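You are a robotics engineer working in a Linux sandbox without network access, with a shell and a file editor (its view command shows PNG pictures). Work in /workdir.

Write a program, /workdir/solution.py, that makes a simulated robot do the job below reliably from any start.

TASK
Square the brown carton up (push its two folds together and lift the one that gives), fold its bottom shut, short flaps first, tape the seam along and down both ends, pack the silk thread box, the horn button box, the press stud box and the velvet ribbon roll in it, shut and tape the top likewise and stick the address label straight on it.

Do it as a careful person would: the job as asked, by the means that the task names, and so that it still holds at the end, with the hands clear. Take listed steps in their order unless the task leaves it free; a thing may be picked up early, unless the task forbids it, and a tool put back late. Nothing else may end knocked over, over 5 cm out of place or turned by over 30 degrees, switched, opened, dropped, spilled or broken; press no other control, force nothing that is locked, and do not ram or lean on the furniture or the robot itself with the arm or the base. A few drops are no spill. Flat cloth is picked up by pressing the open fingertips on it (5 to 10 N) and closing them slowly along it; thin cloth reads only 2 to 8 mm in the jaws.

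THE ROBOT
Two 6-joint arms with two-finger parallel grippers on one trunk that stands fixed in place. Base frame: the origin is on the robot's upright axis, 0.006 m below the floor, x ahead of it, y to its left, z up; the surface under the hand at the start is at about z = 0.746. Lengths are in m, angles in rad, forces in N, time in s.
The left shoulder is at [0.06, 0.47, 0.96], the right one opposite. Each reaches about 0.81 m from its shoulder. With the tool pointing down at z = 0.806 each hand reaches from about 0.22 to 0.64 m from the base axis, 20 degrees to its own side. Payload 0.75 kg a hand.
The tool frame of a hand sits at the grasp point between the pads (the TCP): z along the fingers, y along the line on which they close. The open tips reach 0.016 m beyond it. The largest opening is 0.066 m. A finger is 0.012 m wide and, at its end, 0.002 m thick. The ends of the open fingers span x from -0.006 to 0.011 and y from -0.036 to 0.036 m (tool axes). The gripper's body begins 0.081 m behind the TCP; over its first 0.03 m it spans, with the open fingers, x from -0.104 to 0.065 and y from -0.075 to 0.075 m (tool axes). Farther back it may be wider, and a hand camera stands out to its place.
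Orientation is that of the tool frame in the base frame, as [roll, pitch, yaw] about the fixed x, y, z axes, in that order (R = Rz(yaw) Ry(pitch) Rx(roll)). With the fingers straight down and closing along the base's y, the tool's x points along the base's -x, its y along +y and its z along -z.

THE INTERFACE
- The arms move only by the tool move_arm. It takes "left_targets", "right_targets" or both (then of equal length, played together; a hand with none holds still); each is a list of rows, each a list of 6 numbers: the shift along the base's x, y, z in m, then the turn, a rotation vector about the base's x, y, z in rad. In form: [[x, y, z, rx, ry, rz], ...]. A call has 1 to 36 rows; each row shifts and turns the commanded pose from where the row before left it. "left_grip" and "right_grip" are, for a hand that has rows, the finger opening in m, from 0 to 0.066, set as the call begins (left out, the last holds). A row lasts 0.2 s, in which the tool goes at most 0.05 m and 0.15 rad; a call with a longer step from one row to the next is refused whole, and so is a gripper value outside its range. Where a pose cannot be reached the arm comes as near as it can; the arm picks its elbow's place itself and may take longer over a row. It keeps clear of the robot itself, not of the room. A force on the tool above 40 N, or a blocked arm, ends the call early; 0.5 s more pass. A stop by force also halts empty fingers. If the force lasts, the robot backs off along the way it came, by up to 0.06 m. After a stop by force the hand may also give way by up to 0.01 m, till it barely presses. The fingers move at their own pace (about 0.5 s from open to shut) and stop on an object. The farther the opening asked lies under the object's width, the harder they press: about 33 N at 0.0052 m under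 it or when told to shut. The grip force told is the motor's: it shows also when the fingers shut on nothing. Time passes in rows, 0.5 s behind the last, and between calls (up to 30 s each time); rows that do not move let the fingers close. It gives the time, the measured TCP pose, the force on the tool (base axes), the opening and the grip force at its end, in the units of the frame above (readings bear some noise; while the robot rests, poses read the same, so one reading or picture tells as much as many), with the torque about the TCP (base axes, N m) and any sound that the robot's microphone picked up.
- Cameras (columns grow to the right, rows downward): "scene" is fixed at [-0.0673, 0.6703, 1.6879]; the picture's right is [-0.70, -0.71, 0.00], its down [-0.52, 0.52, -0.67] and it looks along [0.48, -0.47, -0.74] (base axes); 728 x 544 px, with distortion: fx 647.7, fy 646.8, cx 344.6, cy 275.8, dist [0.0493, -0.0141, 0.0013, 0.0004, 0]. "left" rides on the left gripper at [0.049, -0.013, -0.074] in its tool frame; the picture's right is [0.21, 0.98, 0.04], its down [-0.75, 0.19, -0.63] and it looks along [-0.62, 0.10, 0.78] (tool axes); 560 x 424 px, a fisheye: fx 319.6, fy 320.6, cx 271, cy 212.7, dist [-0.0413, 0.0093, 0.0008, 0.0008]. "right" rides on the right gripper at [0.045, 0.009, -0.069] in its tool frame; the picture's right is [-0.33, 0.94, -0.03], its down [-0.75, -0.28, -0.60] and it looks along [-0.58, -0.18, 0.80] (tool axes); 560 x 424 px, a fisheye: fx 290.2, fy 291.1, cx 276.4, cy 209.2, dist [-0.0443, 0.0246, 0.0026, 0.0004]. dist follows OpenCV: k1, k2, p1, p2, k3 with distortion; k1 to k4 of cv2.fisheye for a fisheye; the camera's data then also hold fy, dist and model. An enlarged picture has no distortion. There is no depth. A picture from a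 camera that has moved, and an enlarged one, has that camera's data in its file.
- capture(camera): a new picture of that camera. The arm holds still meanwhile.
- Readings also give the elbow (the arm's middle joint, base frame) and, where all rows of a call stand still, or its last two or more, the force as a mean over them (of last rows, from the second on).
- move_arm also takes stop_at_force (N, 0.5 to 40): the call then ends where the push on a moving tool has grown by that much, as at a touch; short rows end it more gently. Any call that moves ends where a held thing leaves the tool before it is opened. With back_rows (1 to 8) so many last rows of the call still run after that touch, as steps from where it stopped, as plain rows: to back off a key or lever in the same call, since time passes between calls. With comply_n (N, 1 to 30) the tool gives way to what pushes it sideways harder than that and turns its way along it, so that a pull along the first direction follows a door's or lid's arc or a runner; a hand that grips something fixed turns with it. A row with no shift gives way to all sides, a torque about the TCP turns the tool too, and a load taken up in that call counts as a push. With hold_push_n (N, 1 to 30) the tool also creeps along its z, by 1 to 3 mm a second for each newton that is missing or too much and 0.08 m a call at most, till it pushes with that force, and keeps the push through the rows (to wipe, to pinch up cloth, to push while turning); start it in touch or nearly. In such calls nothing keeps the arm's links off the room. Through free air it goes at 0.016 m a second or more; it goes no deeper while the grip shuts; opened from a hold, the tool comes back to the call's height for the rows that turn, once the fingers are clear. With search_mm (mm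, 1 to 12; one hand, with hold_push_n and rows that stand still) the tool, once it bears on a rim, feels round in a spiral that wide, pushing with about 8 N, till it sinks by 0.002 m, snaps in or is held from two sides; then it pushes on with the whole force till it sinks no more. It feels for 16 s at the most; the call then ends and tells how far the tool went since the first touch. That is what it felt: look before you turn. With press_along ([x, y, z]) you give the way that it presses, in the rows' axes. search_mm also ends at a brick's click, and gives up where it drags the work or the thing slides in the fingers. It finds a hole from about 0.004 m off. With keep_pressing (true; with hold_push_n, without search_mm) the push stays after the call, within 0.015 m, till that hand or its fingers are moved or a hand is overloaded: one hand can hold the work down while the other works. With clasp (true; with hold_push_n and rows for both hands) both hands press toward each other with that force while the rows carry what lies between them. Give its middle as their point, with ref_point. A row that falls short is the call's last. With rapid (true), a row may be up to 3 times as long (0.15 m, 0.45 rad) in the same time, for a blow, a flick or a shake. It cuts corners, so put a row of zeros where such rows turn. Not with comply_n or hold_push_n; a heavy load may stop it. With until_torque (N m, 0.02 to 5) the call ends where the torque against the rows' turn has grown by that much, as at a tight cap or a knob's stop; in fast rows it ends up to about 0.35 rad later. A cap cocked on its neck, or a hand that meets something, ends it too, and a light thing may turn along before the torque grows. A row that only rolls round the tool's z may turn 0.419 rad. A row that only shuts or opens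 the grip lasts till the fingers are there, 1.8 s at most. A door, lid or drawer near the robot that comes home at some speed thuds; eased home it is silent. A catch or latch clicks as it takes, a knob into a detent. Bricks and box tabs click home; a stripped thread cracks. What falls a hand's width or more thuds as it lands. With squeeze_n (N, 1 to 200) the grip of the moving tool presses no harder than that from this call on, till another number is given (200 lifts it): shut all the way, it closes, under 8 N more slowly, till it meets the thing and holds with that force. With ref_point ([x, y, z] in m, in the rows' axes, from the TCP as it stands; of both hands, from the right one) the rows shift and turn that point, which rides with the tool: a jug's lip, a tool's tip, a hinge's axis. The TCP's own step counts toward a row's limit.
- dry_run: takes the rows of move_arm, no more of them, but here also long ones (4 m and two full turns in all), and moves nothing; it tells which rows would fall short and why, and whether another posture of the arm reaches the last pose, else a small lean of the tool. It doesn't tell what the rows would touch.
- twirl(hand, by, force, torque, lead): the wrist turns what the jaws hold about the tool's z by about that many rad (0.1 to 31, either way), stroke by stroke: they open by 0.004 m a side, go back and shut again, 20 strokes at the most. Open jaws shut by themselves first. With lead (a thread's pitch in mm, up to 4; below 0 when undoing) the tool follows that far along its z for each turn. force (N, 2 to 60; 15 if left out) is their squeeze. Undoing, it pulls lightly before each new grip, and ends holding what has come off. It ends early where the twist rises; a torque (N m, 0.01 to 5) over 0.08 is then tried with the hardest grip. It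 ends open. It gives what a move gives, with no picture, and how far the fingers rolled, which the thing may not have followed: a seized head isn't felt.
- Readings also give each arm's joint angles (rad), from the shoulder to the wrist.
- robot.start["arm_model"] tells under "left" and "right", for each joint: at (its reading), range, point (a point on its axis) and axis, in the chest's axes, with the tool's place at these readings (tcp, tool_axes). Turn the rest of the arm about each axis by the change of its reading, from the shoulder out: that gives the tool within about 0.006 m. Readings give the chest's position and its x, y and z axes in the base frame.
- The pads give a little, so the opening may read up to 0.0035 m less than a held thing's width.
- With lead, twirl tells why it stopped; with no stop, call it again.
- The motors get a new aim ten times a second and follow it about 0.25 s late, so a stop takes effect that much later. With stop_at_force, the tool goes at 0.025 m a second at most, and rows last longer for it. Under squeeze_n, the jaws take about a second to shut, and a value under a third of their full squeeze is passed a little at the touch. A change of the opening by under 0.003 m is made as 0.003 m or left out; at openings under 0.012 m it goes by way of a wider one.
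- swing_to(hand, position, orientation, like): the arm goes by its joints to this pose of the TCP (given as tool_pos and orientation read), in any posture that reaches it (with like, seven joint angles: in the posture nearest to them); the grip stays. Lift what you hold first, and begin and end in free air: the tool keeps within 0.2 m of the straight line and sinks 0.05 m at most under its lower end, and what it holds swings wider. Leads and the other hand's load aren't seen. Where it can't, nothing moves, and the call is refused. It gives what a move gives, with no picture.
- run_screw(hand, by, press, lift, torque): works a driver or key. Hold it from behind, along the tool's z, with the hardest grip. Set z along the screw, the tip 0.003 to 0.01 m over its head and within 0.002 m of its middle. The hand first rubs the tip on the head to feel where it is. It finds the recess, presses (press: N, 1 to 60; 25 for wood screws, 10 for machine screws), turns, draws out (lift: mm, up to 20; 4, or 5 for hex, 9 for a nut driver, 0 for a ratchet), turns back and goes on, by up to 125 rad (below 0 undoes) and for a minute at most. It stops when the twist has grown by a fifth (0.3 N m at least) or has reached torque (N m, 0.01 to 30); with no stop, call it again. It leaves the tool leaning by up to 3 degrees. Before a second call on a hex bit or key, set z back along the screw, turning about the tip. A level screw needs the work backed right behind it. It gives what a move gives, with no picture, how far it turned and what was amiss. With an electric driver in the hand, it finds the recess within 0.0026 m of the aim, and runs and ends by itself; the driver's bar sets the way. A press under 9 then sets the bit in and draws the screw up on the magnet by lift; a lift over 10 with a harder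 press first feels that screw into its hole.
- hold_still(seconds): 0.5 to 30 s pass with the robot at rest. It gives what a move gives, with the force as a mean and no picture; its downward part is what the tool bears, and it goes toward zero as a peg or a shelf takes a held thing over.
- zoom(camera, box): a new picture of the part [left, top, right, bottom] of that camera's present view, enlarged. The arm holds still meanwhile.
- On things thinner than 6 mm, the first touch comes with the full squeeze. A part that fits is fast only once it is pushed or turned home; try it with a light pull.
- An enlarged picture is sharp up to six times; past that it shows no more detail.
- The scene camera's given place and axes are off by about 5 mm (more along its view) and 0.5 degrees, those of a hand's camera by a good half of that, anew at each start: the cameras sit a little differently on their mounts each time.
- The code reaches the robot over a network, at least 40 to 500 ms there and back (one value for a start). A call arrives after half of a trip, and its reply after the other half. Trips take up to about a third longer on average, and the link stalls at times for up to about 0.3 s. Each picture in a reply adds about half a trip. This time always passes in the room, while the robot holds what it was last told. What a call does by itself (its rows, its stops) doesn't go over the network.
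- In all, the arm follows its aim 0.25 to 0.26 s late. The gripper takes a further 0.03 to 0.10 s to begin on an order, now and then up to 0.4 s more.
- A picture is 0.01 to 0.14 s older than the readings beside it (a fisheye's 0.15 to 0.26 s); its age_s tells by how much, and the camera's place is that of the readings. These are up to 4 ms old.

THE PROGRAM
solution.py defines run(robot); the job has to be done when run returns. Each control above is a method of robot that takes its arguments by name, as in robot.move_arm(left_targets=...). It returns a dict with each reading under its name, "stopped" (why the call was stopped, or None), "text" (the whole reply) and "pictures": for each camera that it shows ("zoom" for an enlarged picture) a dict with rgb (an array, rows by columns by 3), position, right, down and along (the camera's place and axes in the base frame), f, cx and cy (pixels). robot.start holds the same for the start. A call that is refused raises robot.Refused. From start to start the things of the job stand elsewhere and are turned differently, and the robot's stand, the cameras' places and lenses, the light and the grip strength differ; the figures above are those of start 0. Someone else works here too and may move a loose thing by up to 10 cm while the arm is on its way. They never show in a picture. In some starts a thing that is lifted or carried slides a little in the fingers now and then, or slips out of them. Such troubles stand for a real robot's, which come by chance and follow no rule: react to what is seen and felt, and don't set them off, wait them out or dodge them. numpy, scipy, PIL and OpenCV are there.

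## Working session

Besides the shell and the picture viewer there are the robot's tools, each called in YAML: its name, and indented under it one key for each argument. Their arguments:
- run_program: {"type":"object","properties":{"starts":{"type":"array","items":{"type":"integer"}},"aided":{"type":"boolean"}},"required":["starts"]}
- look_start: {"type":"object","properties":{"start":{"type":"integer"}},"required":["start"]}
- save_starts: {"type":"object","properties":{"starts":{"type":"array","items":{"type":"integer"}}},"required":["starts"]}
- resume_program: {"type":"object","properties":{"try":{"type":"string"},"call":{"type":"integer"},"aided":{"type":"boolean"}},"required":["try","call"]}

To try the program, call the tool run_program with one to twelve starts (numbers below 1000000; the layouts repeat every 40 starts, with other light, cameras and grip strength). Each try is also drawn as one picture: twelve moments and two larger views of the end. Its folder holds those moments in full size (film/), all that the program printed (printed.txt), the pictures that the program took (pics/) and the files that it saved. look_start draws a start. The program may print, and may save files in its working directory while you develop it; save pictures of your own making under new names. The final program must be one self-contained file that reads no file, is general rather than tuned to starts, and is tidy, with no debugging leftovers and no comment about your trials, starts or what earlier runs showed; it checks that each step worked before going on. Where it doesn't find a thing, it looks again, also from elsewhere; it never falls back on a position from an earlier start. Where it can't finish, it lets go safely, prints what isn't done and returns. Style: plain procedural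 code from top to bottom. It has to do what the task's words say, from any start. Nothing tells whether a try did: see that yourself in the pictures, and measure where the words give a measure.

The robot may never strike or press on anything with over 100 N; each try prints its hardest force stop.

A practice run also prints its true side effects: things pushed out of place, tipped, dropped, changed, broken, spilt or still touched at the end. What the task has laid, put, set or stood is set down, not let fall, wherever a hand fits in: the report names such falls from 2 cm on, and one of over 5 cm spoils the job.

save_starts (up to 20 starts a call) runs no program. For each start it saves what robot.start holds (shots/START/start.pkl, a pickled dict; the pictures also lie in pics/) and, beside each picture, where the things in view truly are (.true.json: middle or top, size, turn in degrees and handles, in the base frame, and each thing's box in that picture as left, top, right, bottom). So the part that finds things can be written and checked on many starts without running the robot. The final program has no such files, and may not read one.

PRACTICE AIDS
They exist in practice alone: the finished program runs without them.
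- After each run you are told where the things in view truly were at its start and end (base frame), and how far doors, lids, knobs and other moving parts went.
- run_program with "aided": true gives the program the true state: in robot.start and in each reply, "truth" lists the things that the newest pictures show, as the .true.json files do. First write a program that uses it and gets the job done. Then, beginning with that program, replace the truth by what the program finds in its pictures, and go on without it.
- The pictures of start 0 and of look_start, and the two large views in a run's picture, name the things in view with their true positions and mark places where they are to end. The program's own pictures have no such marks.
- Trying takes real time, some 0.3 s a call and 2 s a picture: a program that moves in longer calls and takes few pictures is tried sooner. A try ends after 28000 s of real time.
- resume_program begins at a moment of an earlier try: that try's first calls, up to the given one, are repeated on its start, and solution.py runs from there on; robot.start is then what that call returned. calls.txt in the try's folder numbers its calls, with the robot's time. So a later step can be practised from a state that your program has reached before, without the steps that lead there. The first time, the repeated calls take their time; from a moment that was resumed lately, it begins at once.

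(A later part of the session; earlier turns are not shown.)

```bash
cd /workdir && ls && wc -l src/* dev/* && cat src/1_arm.py
```

```text
b.sh
d.sh
dev
m.sh
mm.sh
mont.py
p.sh
pics
q.sh
r.py
runs
s.sh
shots
show_truth.py
solution.py
src
st.py
start0
tools.py
v.sh
vt.py
w.sh
z.sh
   279 src/1_arm.py
   210 src/2_room.py
    65 src/3_things.py
   486 src/4_sight.py
   730 src/5_job.py
   117 dev/aid.py
   218 dev/arm_v1.py
    21 dev/c1.py
    26 dev/c2.py
    32 dev/c3.py
    20 dev/cam.py
    39 dev/dry.py
   104 dev/h.py
    56 dev/kin.py
     8 dev/lay.py
     3 dev/t.py
    19 dev/t_cal.py
    12 dev/t_lay.py
    26 dev/t_map.py
   165 dev/x0.py
  2636 total
import math
from itertools import product

import cv2
import numpy as np
from scipy import ndimage
from scipy.linalg import block_diag
from scipy.spatial.transform import Rotation

X, Y, Z = np.eye(3)
DEG = np.pi / 180
SIDES = ("left", "right")
SHOULDER = {"left": np.array([0.06, 0.47, 0.96]), "right": np.array([0.06, -0.47, 0.96])}
MIRROR = {"left": np.array([-1, 1, 1, -1, 1, -1]), "right": np.ones(6)}
UPPER, BEND, FORE, HAND = 0.30585, 0.19595, 0.3, 0.1997
LOW = np.array([-3.0, -1.75, 0.36, -3.0, -1.78, -3.0])
HIGH = np.array([3.0, 1.21, 3.05, 3.0, 2.16, 3.0])
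STIFFNESS = np.array([150, 265, 227, 60, 100, 10])
TIP = np.array([0.002, 0, 0.016])

BASE = {side: (SHOULDER[side], np.eye(3)) for side in SIDES}
ZERO = {side: np.zeros(6) for side in SIDES}
S = {}


class Trouble(Exception):
    """A step can't be done, or didn't work."""


# ---------------------------------------------------------------- geometry

def unit(v):
    v = np.asarray(v, float)
    return v / np.linalg.norm(v)


def rot(v):
    x, y, z = v
    a = math.sqrt(x * x + y * y + z * z) + 1e-12
    k = np.array([[0, -z, y], [z, 0, -x], [-y, x, 0]]) / a
    return np.eye(3) + math.sin(a) * k + (1 - math.cos(a)) * k @ k


def rotvec(m):
    return Rotation.from_matrix(m).as_rotvec()


def frame(z, x):
    """Tool axes with the fingers along z and the camera's side toward x."""
    z = unit(z)
    x = unit(x - np.dot(x, z) * z)
    return np.column_stack([x, np.cross(z, x), z])


def spin(axis, degrees):
    return rot(axis * degrees * DEG)


def tool(tilt, heading, roll):
    """Tool axes that are tilted from straight down toward a heading; at roll 0 the camera is underneath."""
    return spin(Z, heading) @ spin(Y, 180 - tilt) @ spin(Z, roll)


def heading_of(v):
    return math.atan2(v[1], v[0]) / DEG


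# ---------------------------------------------------------------- arms
# A pose is (place of the fingertips' middle, tool axes). BASE and ZERO hold where each arm truly stands
# and what its joint readings lack, as far as the cameras have shown.

def chain(q, shoulder, axes):
    """Elbow, wrist, fingertips and tool axes at these joint angles."""
    base = axes @ rot(Z * q[0])
    elbow = shoulder + base @ rot(Y * (q[1] + BEND)) @ Z * UPPER
    arm = base @ rot(Y * (q[1] + q[2]))
    wrist = elbow + arm @ Z * FORE
    m = arm @ rot(Z * q[3]) @ rot(Y * q[4]) @ rot(Z * q[5])
    return elbow, wrist, wrist + m @ (Z * HAND + TIP), m


def forward(side, q):
    return chain(q, *BASE[side])


def as_read(side, q):
    """The pose that the robot takes the hand to have at these joint angles."""
    return chain(q - ZERO[side], SHOULDER[side], np.eye(3))[2:]


def arm_angles(wrist):
    """The first three joint angles for the wrist at a place, counted from the shoulder."""
    d = np.linalg.norm(wrist)
    e = math.acos((d * d - UPPER ** 2 - FORE ** 2) / (2 * UPPER * FORE))
    lift = math.acos(wrist[2] / d) - math.atan2(FORE * math.sin(e), UPPER + FORE * math.cos(e))
    return math.atan2(wrist[1], wrist[0]), lift - BEND, e + BEND


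def within_range(side, q):
    return min((q - ZERO[side] - LOW).min(), (HIGH + ZERO[side] - q).min())


def posture(side, p, m, bend=0):
    """The joint angles that reach a pose, with the wrist bent down (1), up (-1) or either way; or None."""
    shoulder, axes = BASE[side]
    wrist = (p - m @ (Z * HAND + TIP) - shoulder) @ axes
    if not 0.05 < np.linalg.norm(wrist) < UPPER + FORE:
        return None
    q0, q1, q2 = arm_angles(wrist)
    n = (axes @ rot(Z * q0) @ rot(Y * (q1 + q2))).T @ m
    for s in [bend] if bend else (1, -1):
        q = np.array([q0, q1, q2, math.atan2(s * n[1, 2], s * n[0, 2]),
                      s * math.atan2(math.hypot(n[0, 2], n[1, 2]), n[2, 2]), math.atan2(s * n[2, 1], -s * n[2, 0])])
        if within_range(side, q) > 0:
            return q
    return None


def next_posture(side, p, m, last):
    """The joint angles for a pose that the arm comes to from others without a jump, or None."""
    for bend in (np.sign(last[4]), -np.sign(last[4])):
        q = posture(side, p, m, bend)
        if q is not None and (np.abs(q - last).max() < 1.6 or abs(q[4]) + abs(last[4]) < 0.3 and np.abs(q - last).max() < 3):
            return q
    return None


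def joints(side):
    return np.delete(np.array(S["reply"][side + "_joint angles"], float), 2) * MIRROR[side] + ZERO[side]


def pose(side):
    return forward(side, joints(side))[2:]


def aim(side):
    """Where the hand was last sent."""
    return S[side]["aim"]


def width(side):
    return S["reply"][side + "_grip_width"]


def reset_aim(side):
    """Take up the arm from where it stopped."""
    q, drag = joints(side), np.zeros(6)
    S[side] = dict(sent=as_read(side, q + lead(side, q, drag)), aim=pose(side), q=q, drag=drag, trim=np.zeros(6), known=False)


def lead(side, q, drag):
    """By how much the joints must be led to make up for their sag and friction."""
    r = np.linalg.norm((forward(side, q)[1] - SHOULDER[side])[:2]) - 0.45
    sag = np.array([0, 24 + 62 * r, 6.3, 0, 0, 0])
    friction = np.array([3.4, 20 + 35 * r, 9 + 10 * r, 4, 5, 4])
    return (friction * drag - sag) / 1000


def pushing(side, p, m, force):
    """The pose to aim at so that the fingertips, held up at p, push with a force."""
    q = posture(side, p, m)
    if q is None:
        return p, m
    torque = np.array([(forward(side, q + d)[2] - p) @ force for d in np.eye(6) * 1e-5]) / 1e-5
    return forward(side, np.clip(q + torque / STIFFNESS, LOW + ZERO[side] + 0.001, HIGH + ZERO[side] - 0.001))[2:]


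def step_between(a, b):
    return np.r_[(b[0] - b[1] @ TIP) - (a[0] - a[1] @ TIP), rotvec(b[1] @ a[1].T)]


def advance(side, arm, q):
    """Move an arm's aim on to these joint angles, and give the row that leads there."""
    drag = np.clip(arm["drag"] + (q - arm["q"]) / 0.002, -1, 1)
    trim = arm["trim"] * np.exp(-np.abs(q - arm["q"]).max() / 0.5)
    sent = as_read(side, np.clip(q + lead(side, q, drag) + trim, LOW - 0.04 + ZERO[side], HIGH + 0.005 + ZERO[side]))
    row = step_between(arm["sent"], sent)
    arm.update(sent=sent, aim=forward(side, q)[2:], q=q, drag=drag, trim=trim)
    return row


def drive(routes, **options):
    """Take arms through lists of joint angles. Tells whether the move ran to its end."""
    arms = {s: dict(S[s]) for s in routes}
    rows = {s: [] for s in routes}
    for qs in zip(*routes.values()):
        steps = {s: advance(s, arms[s], q) for s, q in zip(routes, qs)}
        parts = 1 + int(max(max(np.linalg.norm(v[:3]) / 0.049, np.linalg.norm(v[3:]) / 0.149) for v in steps.values()))
        for s in routes:
            rows[s] += [(steps[s] / parts).tolist()] * parts
    for i in range(0, max(map(len, rows.values())), 36):
        S["reply"] = S["robot"].move_arm(**{s + "_targets": rows[s][i:i + 36] for s in routes}, **options)
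        if S["reply"]["stopped"] or "out of reach" in S["reply"]["text"]:
            for s in SIDES if S["reply"]["stopped"] else routes:
                reset_aim(s)
            return False
    for s, arm in arms.items():
        if arm["q"][4] * joints(s)[4] < -0.01:
            arm["q"] = joints(s)
    S.update(arms)
    return True


def move(left=None, right=None, step=0.025, turn=0.12, **options):
    """Take one hand or both straight through lists of poses. Tells whether the move ran to its end."""
    ways = {s: [aim(s), *way] for s, way in zip(SIDES, (left, right)) if way is not None}
    routes = {s: [S[s]["q"]] for s in ways}
    for legs in zip(*(zip(way, way[1:]) for way in ways.values())):
        legs = [(p0, m0, p - p0, rotvec(m @ m0.T)) for (p0, m0), (p, m) in legs]
        n = 1 + int(max(max(np.linalg.norm(dp) / step, np.linalg.norm(dm) / turn) for _, _, dp, dm in legs))
        for (s, (p, m, dp, dm)), k in product(zip(ways, legs), np.arange(1, n + 1) / n):
            q = next_posture(s, p + k * dp, rot(k * dm) @ m, routes[s][-1])
            if q is None:
                raise Trouble(f"the {s} hand can't reach {np.round(p + k * dp, 3)}")
            routes[s].append(q)
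    return drive({s: route[1:] for s, route in routes.items()}, **options)


def go(side, p, m=None, **options):
    return move(**{side: [(p, aim(side)[1] if m is None else m)]}, **options)


def shift(side, by, **options):
    return go(side, aim(side)[0] + by, **options)


def grip(side, opening, **options):
    move(**{side: [aim(side)] * 3, side + "_grip": opening}, **options)
    return width(side)


def settle(*sides, within=0.0025):
    """In free air, take out what is left between the aim and the reading."""
    for _ in range(2):
        off = [s for s in sides if np.linalg.norm(aim(s)[0] - pose(s)[0]) > within]
        if not off:
            return
        for s in off:
            arm = S[s]
            arm["trim"] = np.clip(arm["trim"] + arm["q"] - joints(s), -0.08, 0.08)
            arm["q"] = joints(s)
        move(**{s: [aim(s)] for s in off})


def take_up(side):
    """Make the commanded pose of a free hand known again."""
    at, (p, m) = pose(side), as_read(side, joints(side))
    S["reply"] = S["robot"].swing_to(hand=side, position=(p - m @ TIP).tolist(),
                                     orientation=Rotation.from_matrix(m).as_euler("xyz").tolist(),
                                     like=list(S["reply"][side + "_joint angles"]))
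    reset_aim(side)
    if not S["reply"]["stopped"]:
        S[side].update(sent=(p, m), aim=at, drag=np.array([0, 1, 0.6, 0, 0, 0]), known=True)


def pin(side, force):
    """Press down, and keep pressing till the hand is moved."""
    move(**{side: [aim(side)] * 18}, hold_push_n=force, press_along=[0, 0, -1], keep_pressing=True)


def unpin(side):
    shift(side, Z * 0.03, step=0.008)
    shift(side, Z * 0.02 - aim(side)[1][:, 2] * 0.035, step=0.015)
    take_up(side)


def wait(seconds):
    while seconds > 0:
        S["reply"] = S["robot"].hold_still(seconds=float(np.clip(seconds, 0.5, 30)))
        seconds -= 30


def bear_down(side, by, most=0.03):
    """Lower the aim till it lies this far under the hand. Tells whether something holds the hand up."""
    lowest = aim(side)[0][2] - most
    while (missing := by - (pose(side)[0] - aim(side)[0])[2]) > 0.002:
        if aim(side)[0][2] < lowest or not shift(side, -Z * missing, step=0.005):
            return False
    return True
```

```bash
cd /workdir && cat src/2_room.py src/3_things.py
```

```text
# ---------------------------------------------------------------- room to move
# A block is (middle, axes, half sizes). S["room"] names lists of blocks; S["held"] has those in each hand.

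def block(o, m, low, high):
    """A block from two corners, in mm along the axes m from o."""
    low, high = np.array(low) / 1000, np.array(high) / 1000
    return o + m @ (low + high) / 2, m, (high - low) / 2


def moved(blocks, p, m):
    return [(p + m @ c, m @ k, half) for c, k, half in blocks]


STAND = [block(np.zeros(3), np.eye(3), *corners) for corners in (
    ((-300, -650, 600), (200, 650, 820)), ((-150, -40, 800), (0, 40, 1600)))]
BODY = [block(-TIP, np.eye(3), *corners) for corners in (
    ((-26, -76, -98), (30, 76, -73)), ((-34, -25, -185), (25, 25, -98)), ((-110, -25, -137), (-34, 25, -93)),
    ((30, -28, -92), (68, 28, -62)), ((-45, -45, -245), (45, 45, -180)))]
FINGER = np.array([(x, y, z) for z, xs, ys in (
    (16, (-4, 8), (0, 2)), (0, (-8, 12), (1, 9)), (-15, (-13, 17), (2, 16)), (-30, (-19, 24), (4, 23)),
    (-45, (-24, 35), (6, 27)), (-60, (-16, 26), (6, 27))) for x in xs for y in ys]) / 1000 - TIP
FINGER = np.vstack([FINGER, (FINGER[4:] + FINGER[:-4]) / 2])


def fingers(opening):
    finger = FINGER + Y * opening / 2
    return np.vstack([finger, finger * [1, -1, 1]])


def forearm(side, q):
    return block(forward(side, q)[0], rot(Z * q[0]) @ rot(Y * (q[1] + q[2])), (-35, -40, -30), (35, 40, 300))


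def upper_arm(side, q):
    return block(SHOULDER[side], rot(Z * q[0]) @ rot(Y * q[1]), (-45, -55, -100), (90, 55, 340))


def arm_blocks(side, q, opening):
    wide = opening * 500
    jaws = [block(-TIP, np.eye(3), (low, -thick - wide, back), (high, thick + wide, front))
            for low, high, thick, back, front in ((-24, 35, 27, -73, -28), (-16, 20, 19, -28, -5), (-7, 11, 8, -5, 16))]
    return moved(BODY + jaws + S["held"][side], *forward(side, q)[2:]) + [forearm(side, q)]


def distance(points, blocks):
    """The least distance of points from blocks; below zero inside one."""
    if not blocks or not len(points):
        return 1.0
    c, m, half = (np.array(v) for v in zip(*blocks))
    d = np.abs((points - c[:, None]) @ m) - half[:, None]
    deep = d.max(-1).min()
    return deep if deep < 0 else math.sqrt((np.maximum(d, 0) ** 2).sum(-1).min())


def apart(some, others):
    """The least gap between two lists of blocks, by their separating axes; below zero if they overlap."""
    if not some or not others:
        return 1.0
    c, m, a = (np.array(v)[:, None] for v in zip(*some))
    d, k, b = (np.array(v)[None] for v in zip(*others))
    r, t = m.swapaxes(2, 3) @ k, m.swapaxes(2, 3) @ (d - c)[..., None]
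    a, b, s = a[..., None], b[:, :, None], np.abs(r) + 1e-6
    u, v = [1, 2, 0], [2, 0, 1]
    faces = np.maximum(np.abs(t) - a - (s * b).sum(3, keepdims=True),
                       np.abs((t * r).sum(2, keepdims=True)) - b - (s * a).sum(2, keepdims=True))
    edges = (np.abs(t[:, :, v] * r[:, :, u] - t[:, :, u] * r[:, :, v]) - a[:, :, u] * s[:, :, v] - a[:, :, v] * s[:, :, u]
             - b[..., u] * s[..., v] - b[..., v] * s[..., u]) / np.sqrt(np.maximum(1 - r * r, 1e-16))
    return np.maximum(faces, edges).max((2, 3)).min()


def other(side):
    return SIDES[side == "left"]


def blocks_but(*names):
    return [b for name, blocks in S["room"].items() if name not in names for b in blocks]


def clearance(side, q, opening, touch=(), skip=(), near=(), beside=()):
    """The room round an arm. Its fingers and load may meet what touch names and the blocks near;
    beside are the other arm's blocks."""
    p, m = forward(side, q)[2:]
    tips, body, load = p + fingers(opening) @ m.T, [*moved(BODY, p, m), forearm(side, q)], moved(S["held"][side], p, m)
    untouched, robot = blocks_but(*touch, *skip), [(c, k, half + 0.01) for c, k, half in (*STAND, *beside)]
    return min(distance(tips, untouched + robot), apart(load, untouched + robot), apart(body, [*blocks_but(*skip), *near, *robot]))


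def slack(side, q):
    """How far the joints are from their ends and the wrist from straight, as a length to compare with a clearance."""
    return min(within_range(side, q), abs(q[4]) - 0.1) * 0.1


def postures(side, poses):
    """The least slack and the joint angles along poses. The wrist bends the way that takes less turning, if it can."""
    found = [(-1.0, [])]
    for bend in (1, -1):
        qs = []
        for at in poses:
            q = next_posture(side, *at, qs[-1]) if qs else posture(side, *at, bend)
            if q is None:
                break
            qs.append(q)
        else:
            found.append((min(slack(side, q) for q in qs), qs))
    return max(found, key=lambda f: min(f[0], 0.02) - 0.0001 * sum(abs(q[3]) for q in f[1][:1]))


def margin(side, poses, opening=0.0, near=None, **options):
    """The least room that an arm has along poses; below zero if it can't go there."""
    least, qs = postures(side, poses)
    for q, blocks in zip(qs, near or [()] * len(qs)):
        least = min(least, clearance(side, q, opening, near=blocks, **options))
        if least < -0.005:
            break
    return least


def resting(side):
    """The blocks of an arm where it is."""
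    return arm_blocks(side, S[side]["q"], width(side))


def choose(what, options, score, enough=0.015, least=0.002):
    """The first option that leaves enough room, or else the one that leaves most."""
    best, most = None, least
    for option in options:
        room = score(option)
        if room > most:
            best, most = option, room
        if room >= enough:
            break
    if best is None:
        raise Trouble(f"there is no room to {what}")
    return best


def choose_pair(what, options, way, score, opening=0.0, enough=0.015):
    """An option for each hand, such that both have room and their ways keep apart."""
    good = {}
    for side in SIDES:
        good[side] = []
        for option in options[side]:
            room = min(score(side, option), enough)
            if room > 0:
                good[side].append((room, option, postures(side, way(side, option))[1]))
            if sum(found[0] >= enough for found in good[side]) >= 25:
                break

    def together(pair):
        left, right = pair
        apart = min(clearance("left", a, 0.0, skip=S["room"], beside=arm_blocks("right", b, opening))
                    for a, b in zip(left[2], right[2]))
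        return min(left[0], right[0], apart)

    ranked = [list(enumerate(sorted(good[side], key=lambda found: -found[0])[:25])) for side in SIDES]
    pairs = sorted(product(*ranked), key=lambda pair: pair[0][0] + pair[1][0])
    left, right = choose(what, ((a[1], b[1]) for a, b in pairs), together, enough)
    return {"left": left[1], "right": right[1]}


def hold(side, blocks=(), at=None):
    """Note what a hand carries, from its blocks in the room while the hand is at a pose."""
    p, m = at or pose(side)
    S["held"][side] = moved(blocks, -m.T @ p, m.T)


def travel(side, way, opening=None):
    """Go through free air to the first of some poses, by a detour if the direct line is too tight."""
    if not S[side]["known"]:
        take_up(side)
    ahead = postures(side, way)[1] or postures(side, way[:1])[1]
    if not ahead:
        raise Trouble(f"the {side} hand can't reach {np.round(way[0][0], 3)}")
    start, end = S[side]["q"], ahead[0]
    beside = resting(other(side))
    wide = max(width(side), opening or 0)
    ends = [(q, clearance(side, q, wide, beside=beside) - 0.004) for q in (start, end)]

    def route(vias):
        stops = [start, *vias, end]
        return [q for a, b in zip(stops, stops[1:]) for q in np.linspace(a, b, int(np.abs(b - a).max() / 0.08) + 2)[1:]]

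    def spare(qs):
        least = 1.0
        for q in qs[::3] + qs[1::3] + qs[2::3]:
            wanted = min(0.035, *(room + 0.04 * np.abs(q - e).max() for e, room in ends))
            least = min(least, clearance(side, q, wide, beside=beside) - wanted)
            if least < -0.015:
                break
        return least

    def raised(q, by):
        wrist = forward(side, q)[1] - SHOULDER[side] + Z * by
        return np.r_[arm_angles(wrist * min(1, 0.56 / np.linalg.norm(wrist))), q[3:]]

    def detours():
        yield []
        for by in (0.05, 0.1, 0.17, 0.25, 0.35):
            yield [raised((start + end) / 2, by)]
            yield [raised(start, by), raised(end, by)]
        random = np.random.default_rng(0)
        for spread in np.linspace(0.2, 0.9, 150):
            yield [np.clip(raised(q, 0.12) + random.normal(0, spread, 6) * [0.5, 0.5, 0.5, 1, 0.6, 1], LOW + 0.1, HIGH - 0.1)
                   for q in (start, end)]

    qs = choose(f"move the {side} hand", map(route, detours()), spare, enough=0, least=-0.015)
    if not drive({side: qs}, **({} if opening is None else {side + "_grip": opening})):
        raise Trouble(f"the {side} hand was stopped on its way: {S['reply']['stopped']}")


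# ---------------------------------------------------------------- the things of the job
# The standing carton has x across the seam, y along it and z up, from the middle of its walls.
# Its walls and upper flaps count round from +x; a flap's angle is 0 upright and 90 shut.

BOARD = np.array([0.18, 0.43])
HALF = np.array([0.0765, 0.1065])
HINGE = np.array([0.0505, 0.0465])
FLAP, CARD = 0.075, 0.0035
LID = HINGE[0] + CARD / 2
FLAPS = ("far flap", "left flap", "near flap", "right flap")
CARTON = ("walls", *FLAPS)
GOODS = {"silk thread box": (85, 45, 32), "horn button box": (60, 48, 30), "press stud box": (70, 42, 26),
         "velvet ribbon roll": (52, 52, 28)}
HANDLE, ROLLER, ROLLER_RADIUS = np.array([-0.036, -0.017, 0.016]), np.array([0.141, -0.051, 0.029]), 0.012


def wall_frame(c, k, i, shear):
    """The middle of a wall, and axes with x out of its outer face and z up."""
    return c + k @ spin(Z, 90 * i + shear * (1 - i % 2)) @ X * HALF[i % 2], k @ spin(Z, 90 * i + shear * (i % 2))


def flap_frame(c, k, i, angle):
    """The middle of a flap's crease, and axes with x out of its outer face and z toward its edge."""
    o, m = wall_frame(c, k, i, S["shear"])
    return o + m[:, 2] * HINGE[i % 2], m @ spin(Y, -angle)


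def flap_block(c, k, i, angle):
    wide = HALF[1 - i % 2] * 1000 - 1
    return block(*flap_frame(c, k, i, angle), (-2, -wide, 0), (2, wide, FLAP * 1000))


def note_carton(c, k, flaps, shear=0.0):
    S.update(carton=(c, k), flaps=list(flaps), shear=shear)
    wide, high, depth = 1000 * HALF[::-1], 1000 * HINGE, 1000 * (c - S["board"][0])[2]
    S["room"]["walls"] = [block(*wall_frame(c, k, i, shear), (-2, -wide[i % 2], -depth), (2, wide[i % 2], high[i % 2]))
                          for i in range(4)]
    for i, name in enumerate(FLAPS):
        S["room"][name] = [flap_block(c, k, i, flaps[i])]


def note_flaps(angles):
    note_carton(*S["carton"], [angles.get(i, a) for i, a in enumerate(S["flaps"])], S["shear"])


def tube_block(c, k):
    return c, k, np.r_[HALF + CARD / 2, HINGE[0] + FLAP]


def closed_block(c, k):
    return block(c, k, (-79, -109, -126), (79, 109, 53))


def gun_blocks(g, m):
    return [block(g, m, *corners) for corners in (
        ((-20, -24, 0), (90, 40, 58)), ((3, -47, 0), (67, 63, 58)), ((-153, -32, 12), (-20, -2, 46)),
        ((60, -63, 0), (153, -25, 58)))]


def ground(p):
    """The place under a point, on the board or on the table beside it."""
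    o, b = S["board"]
    return np.r_[p[:2], o[2] - 0.012 * np.any(np.abs((p - o) @ b)[:2] > BOARD)]
```

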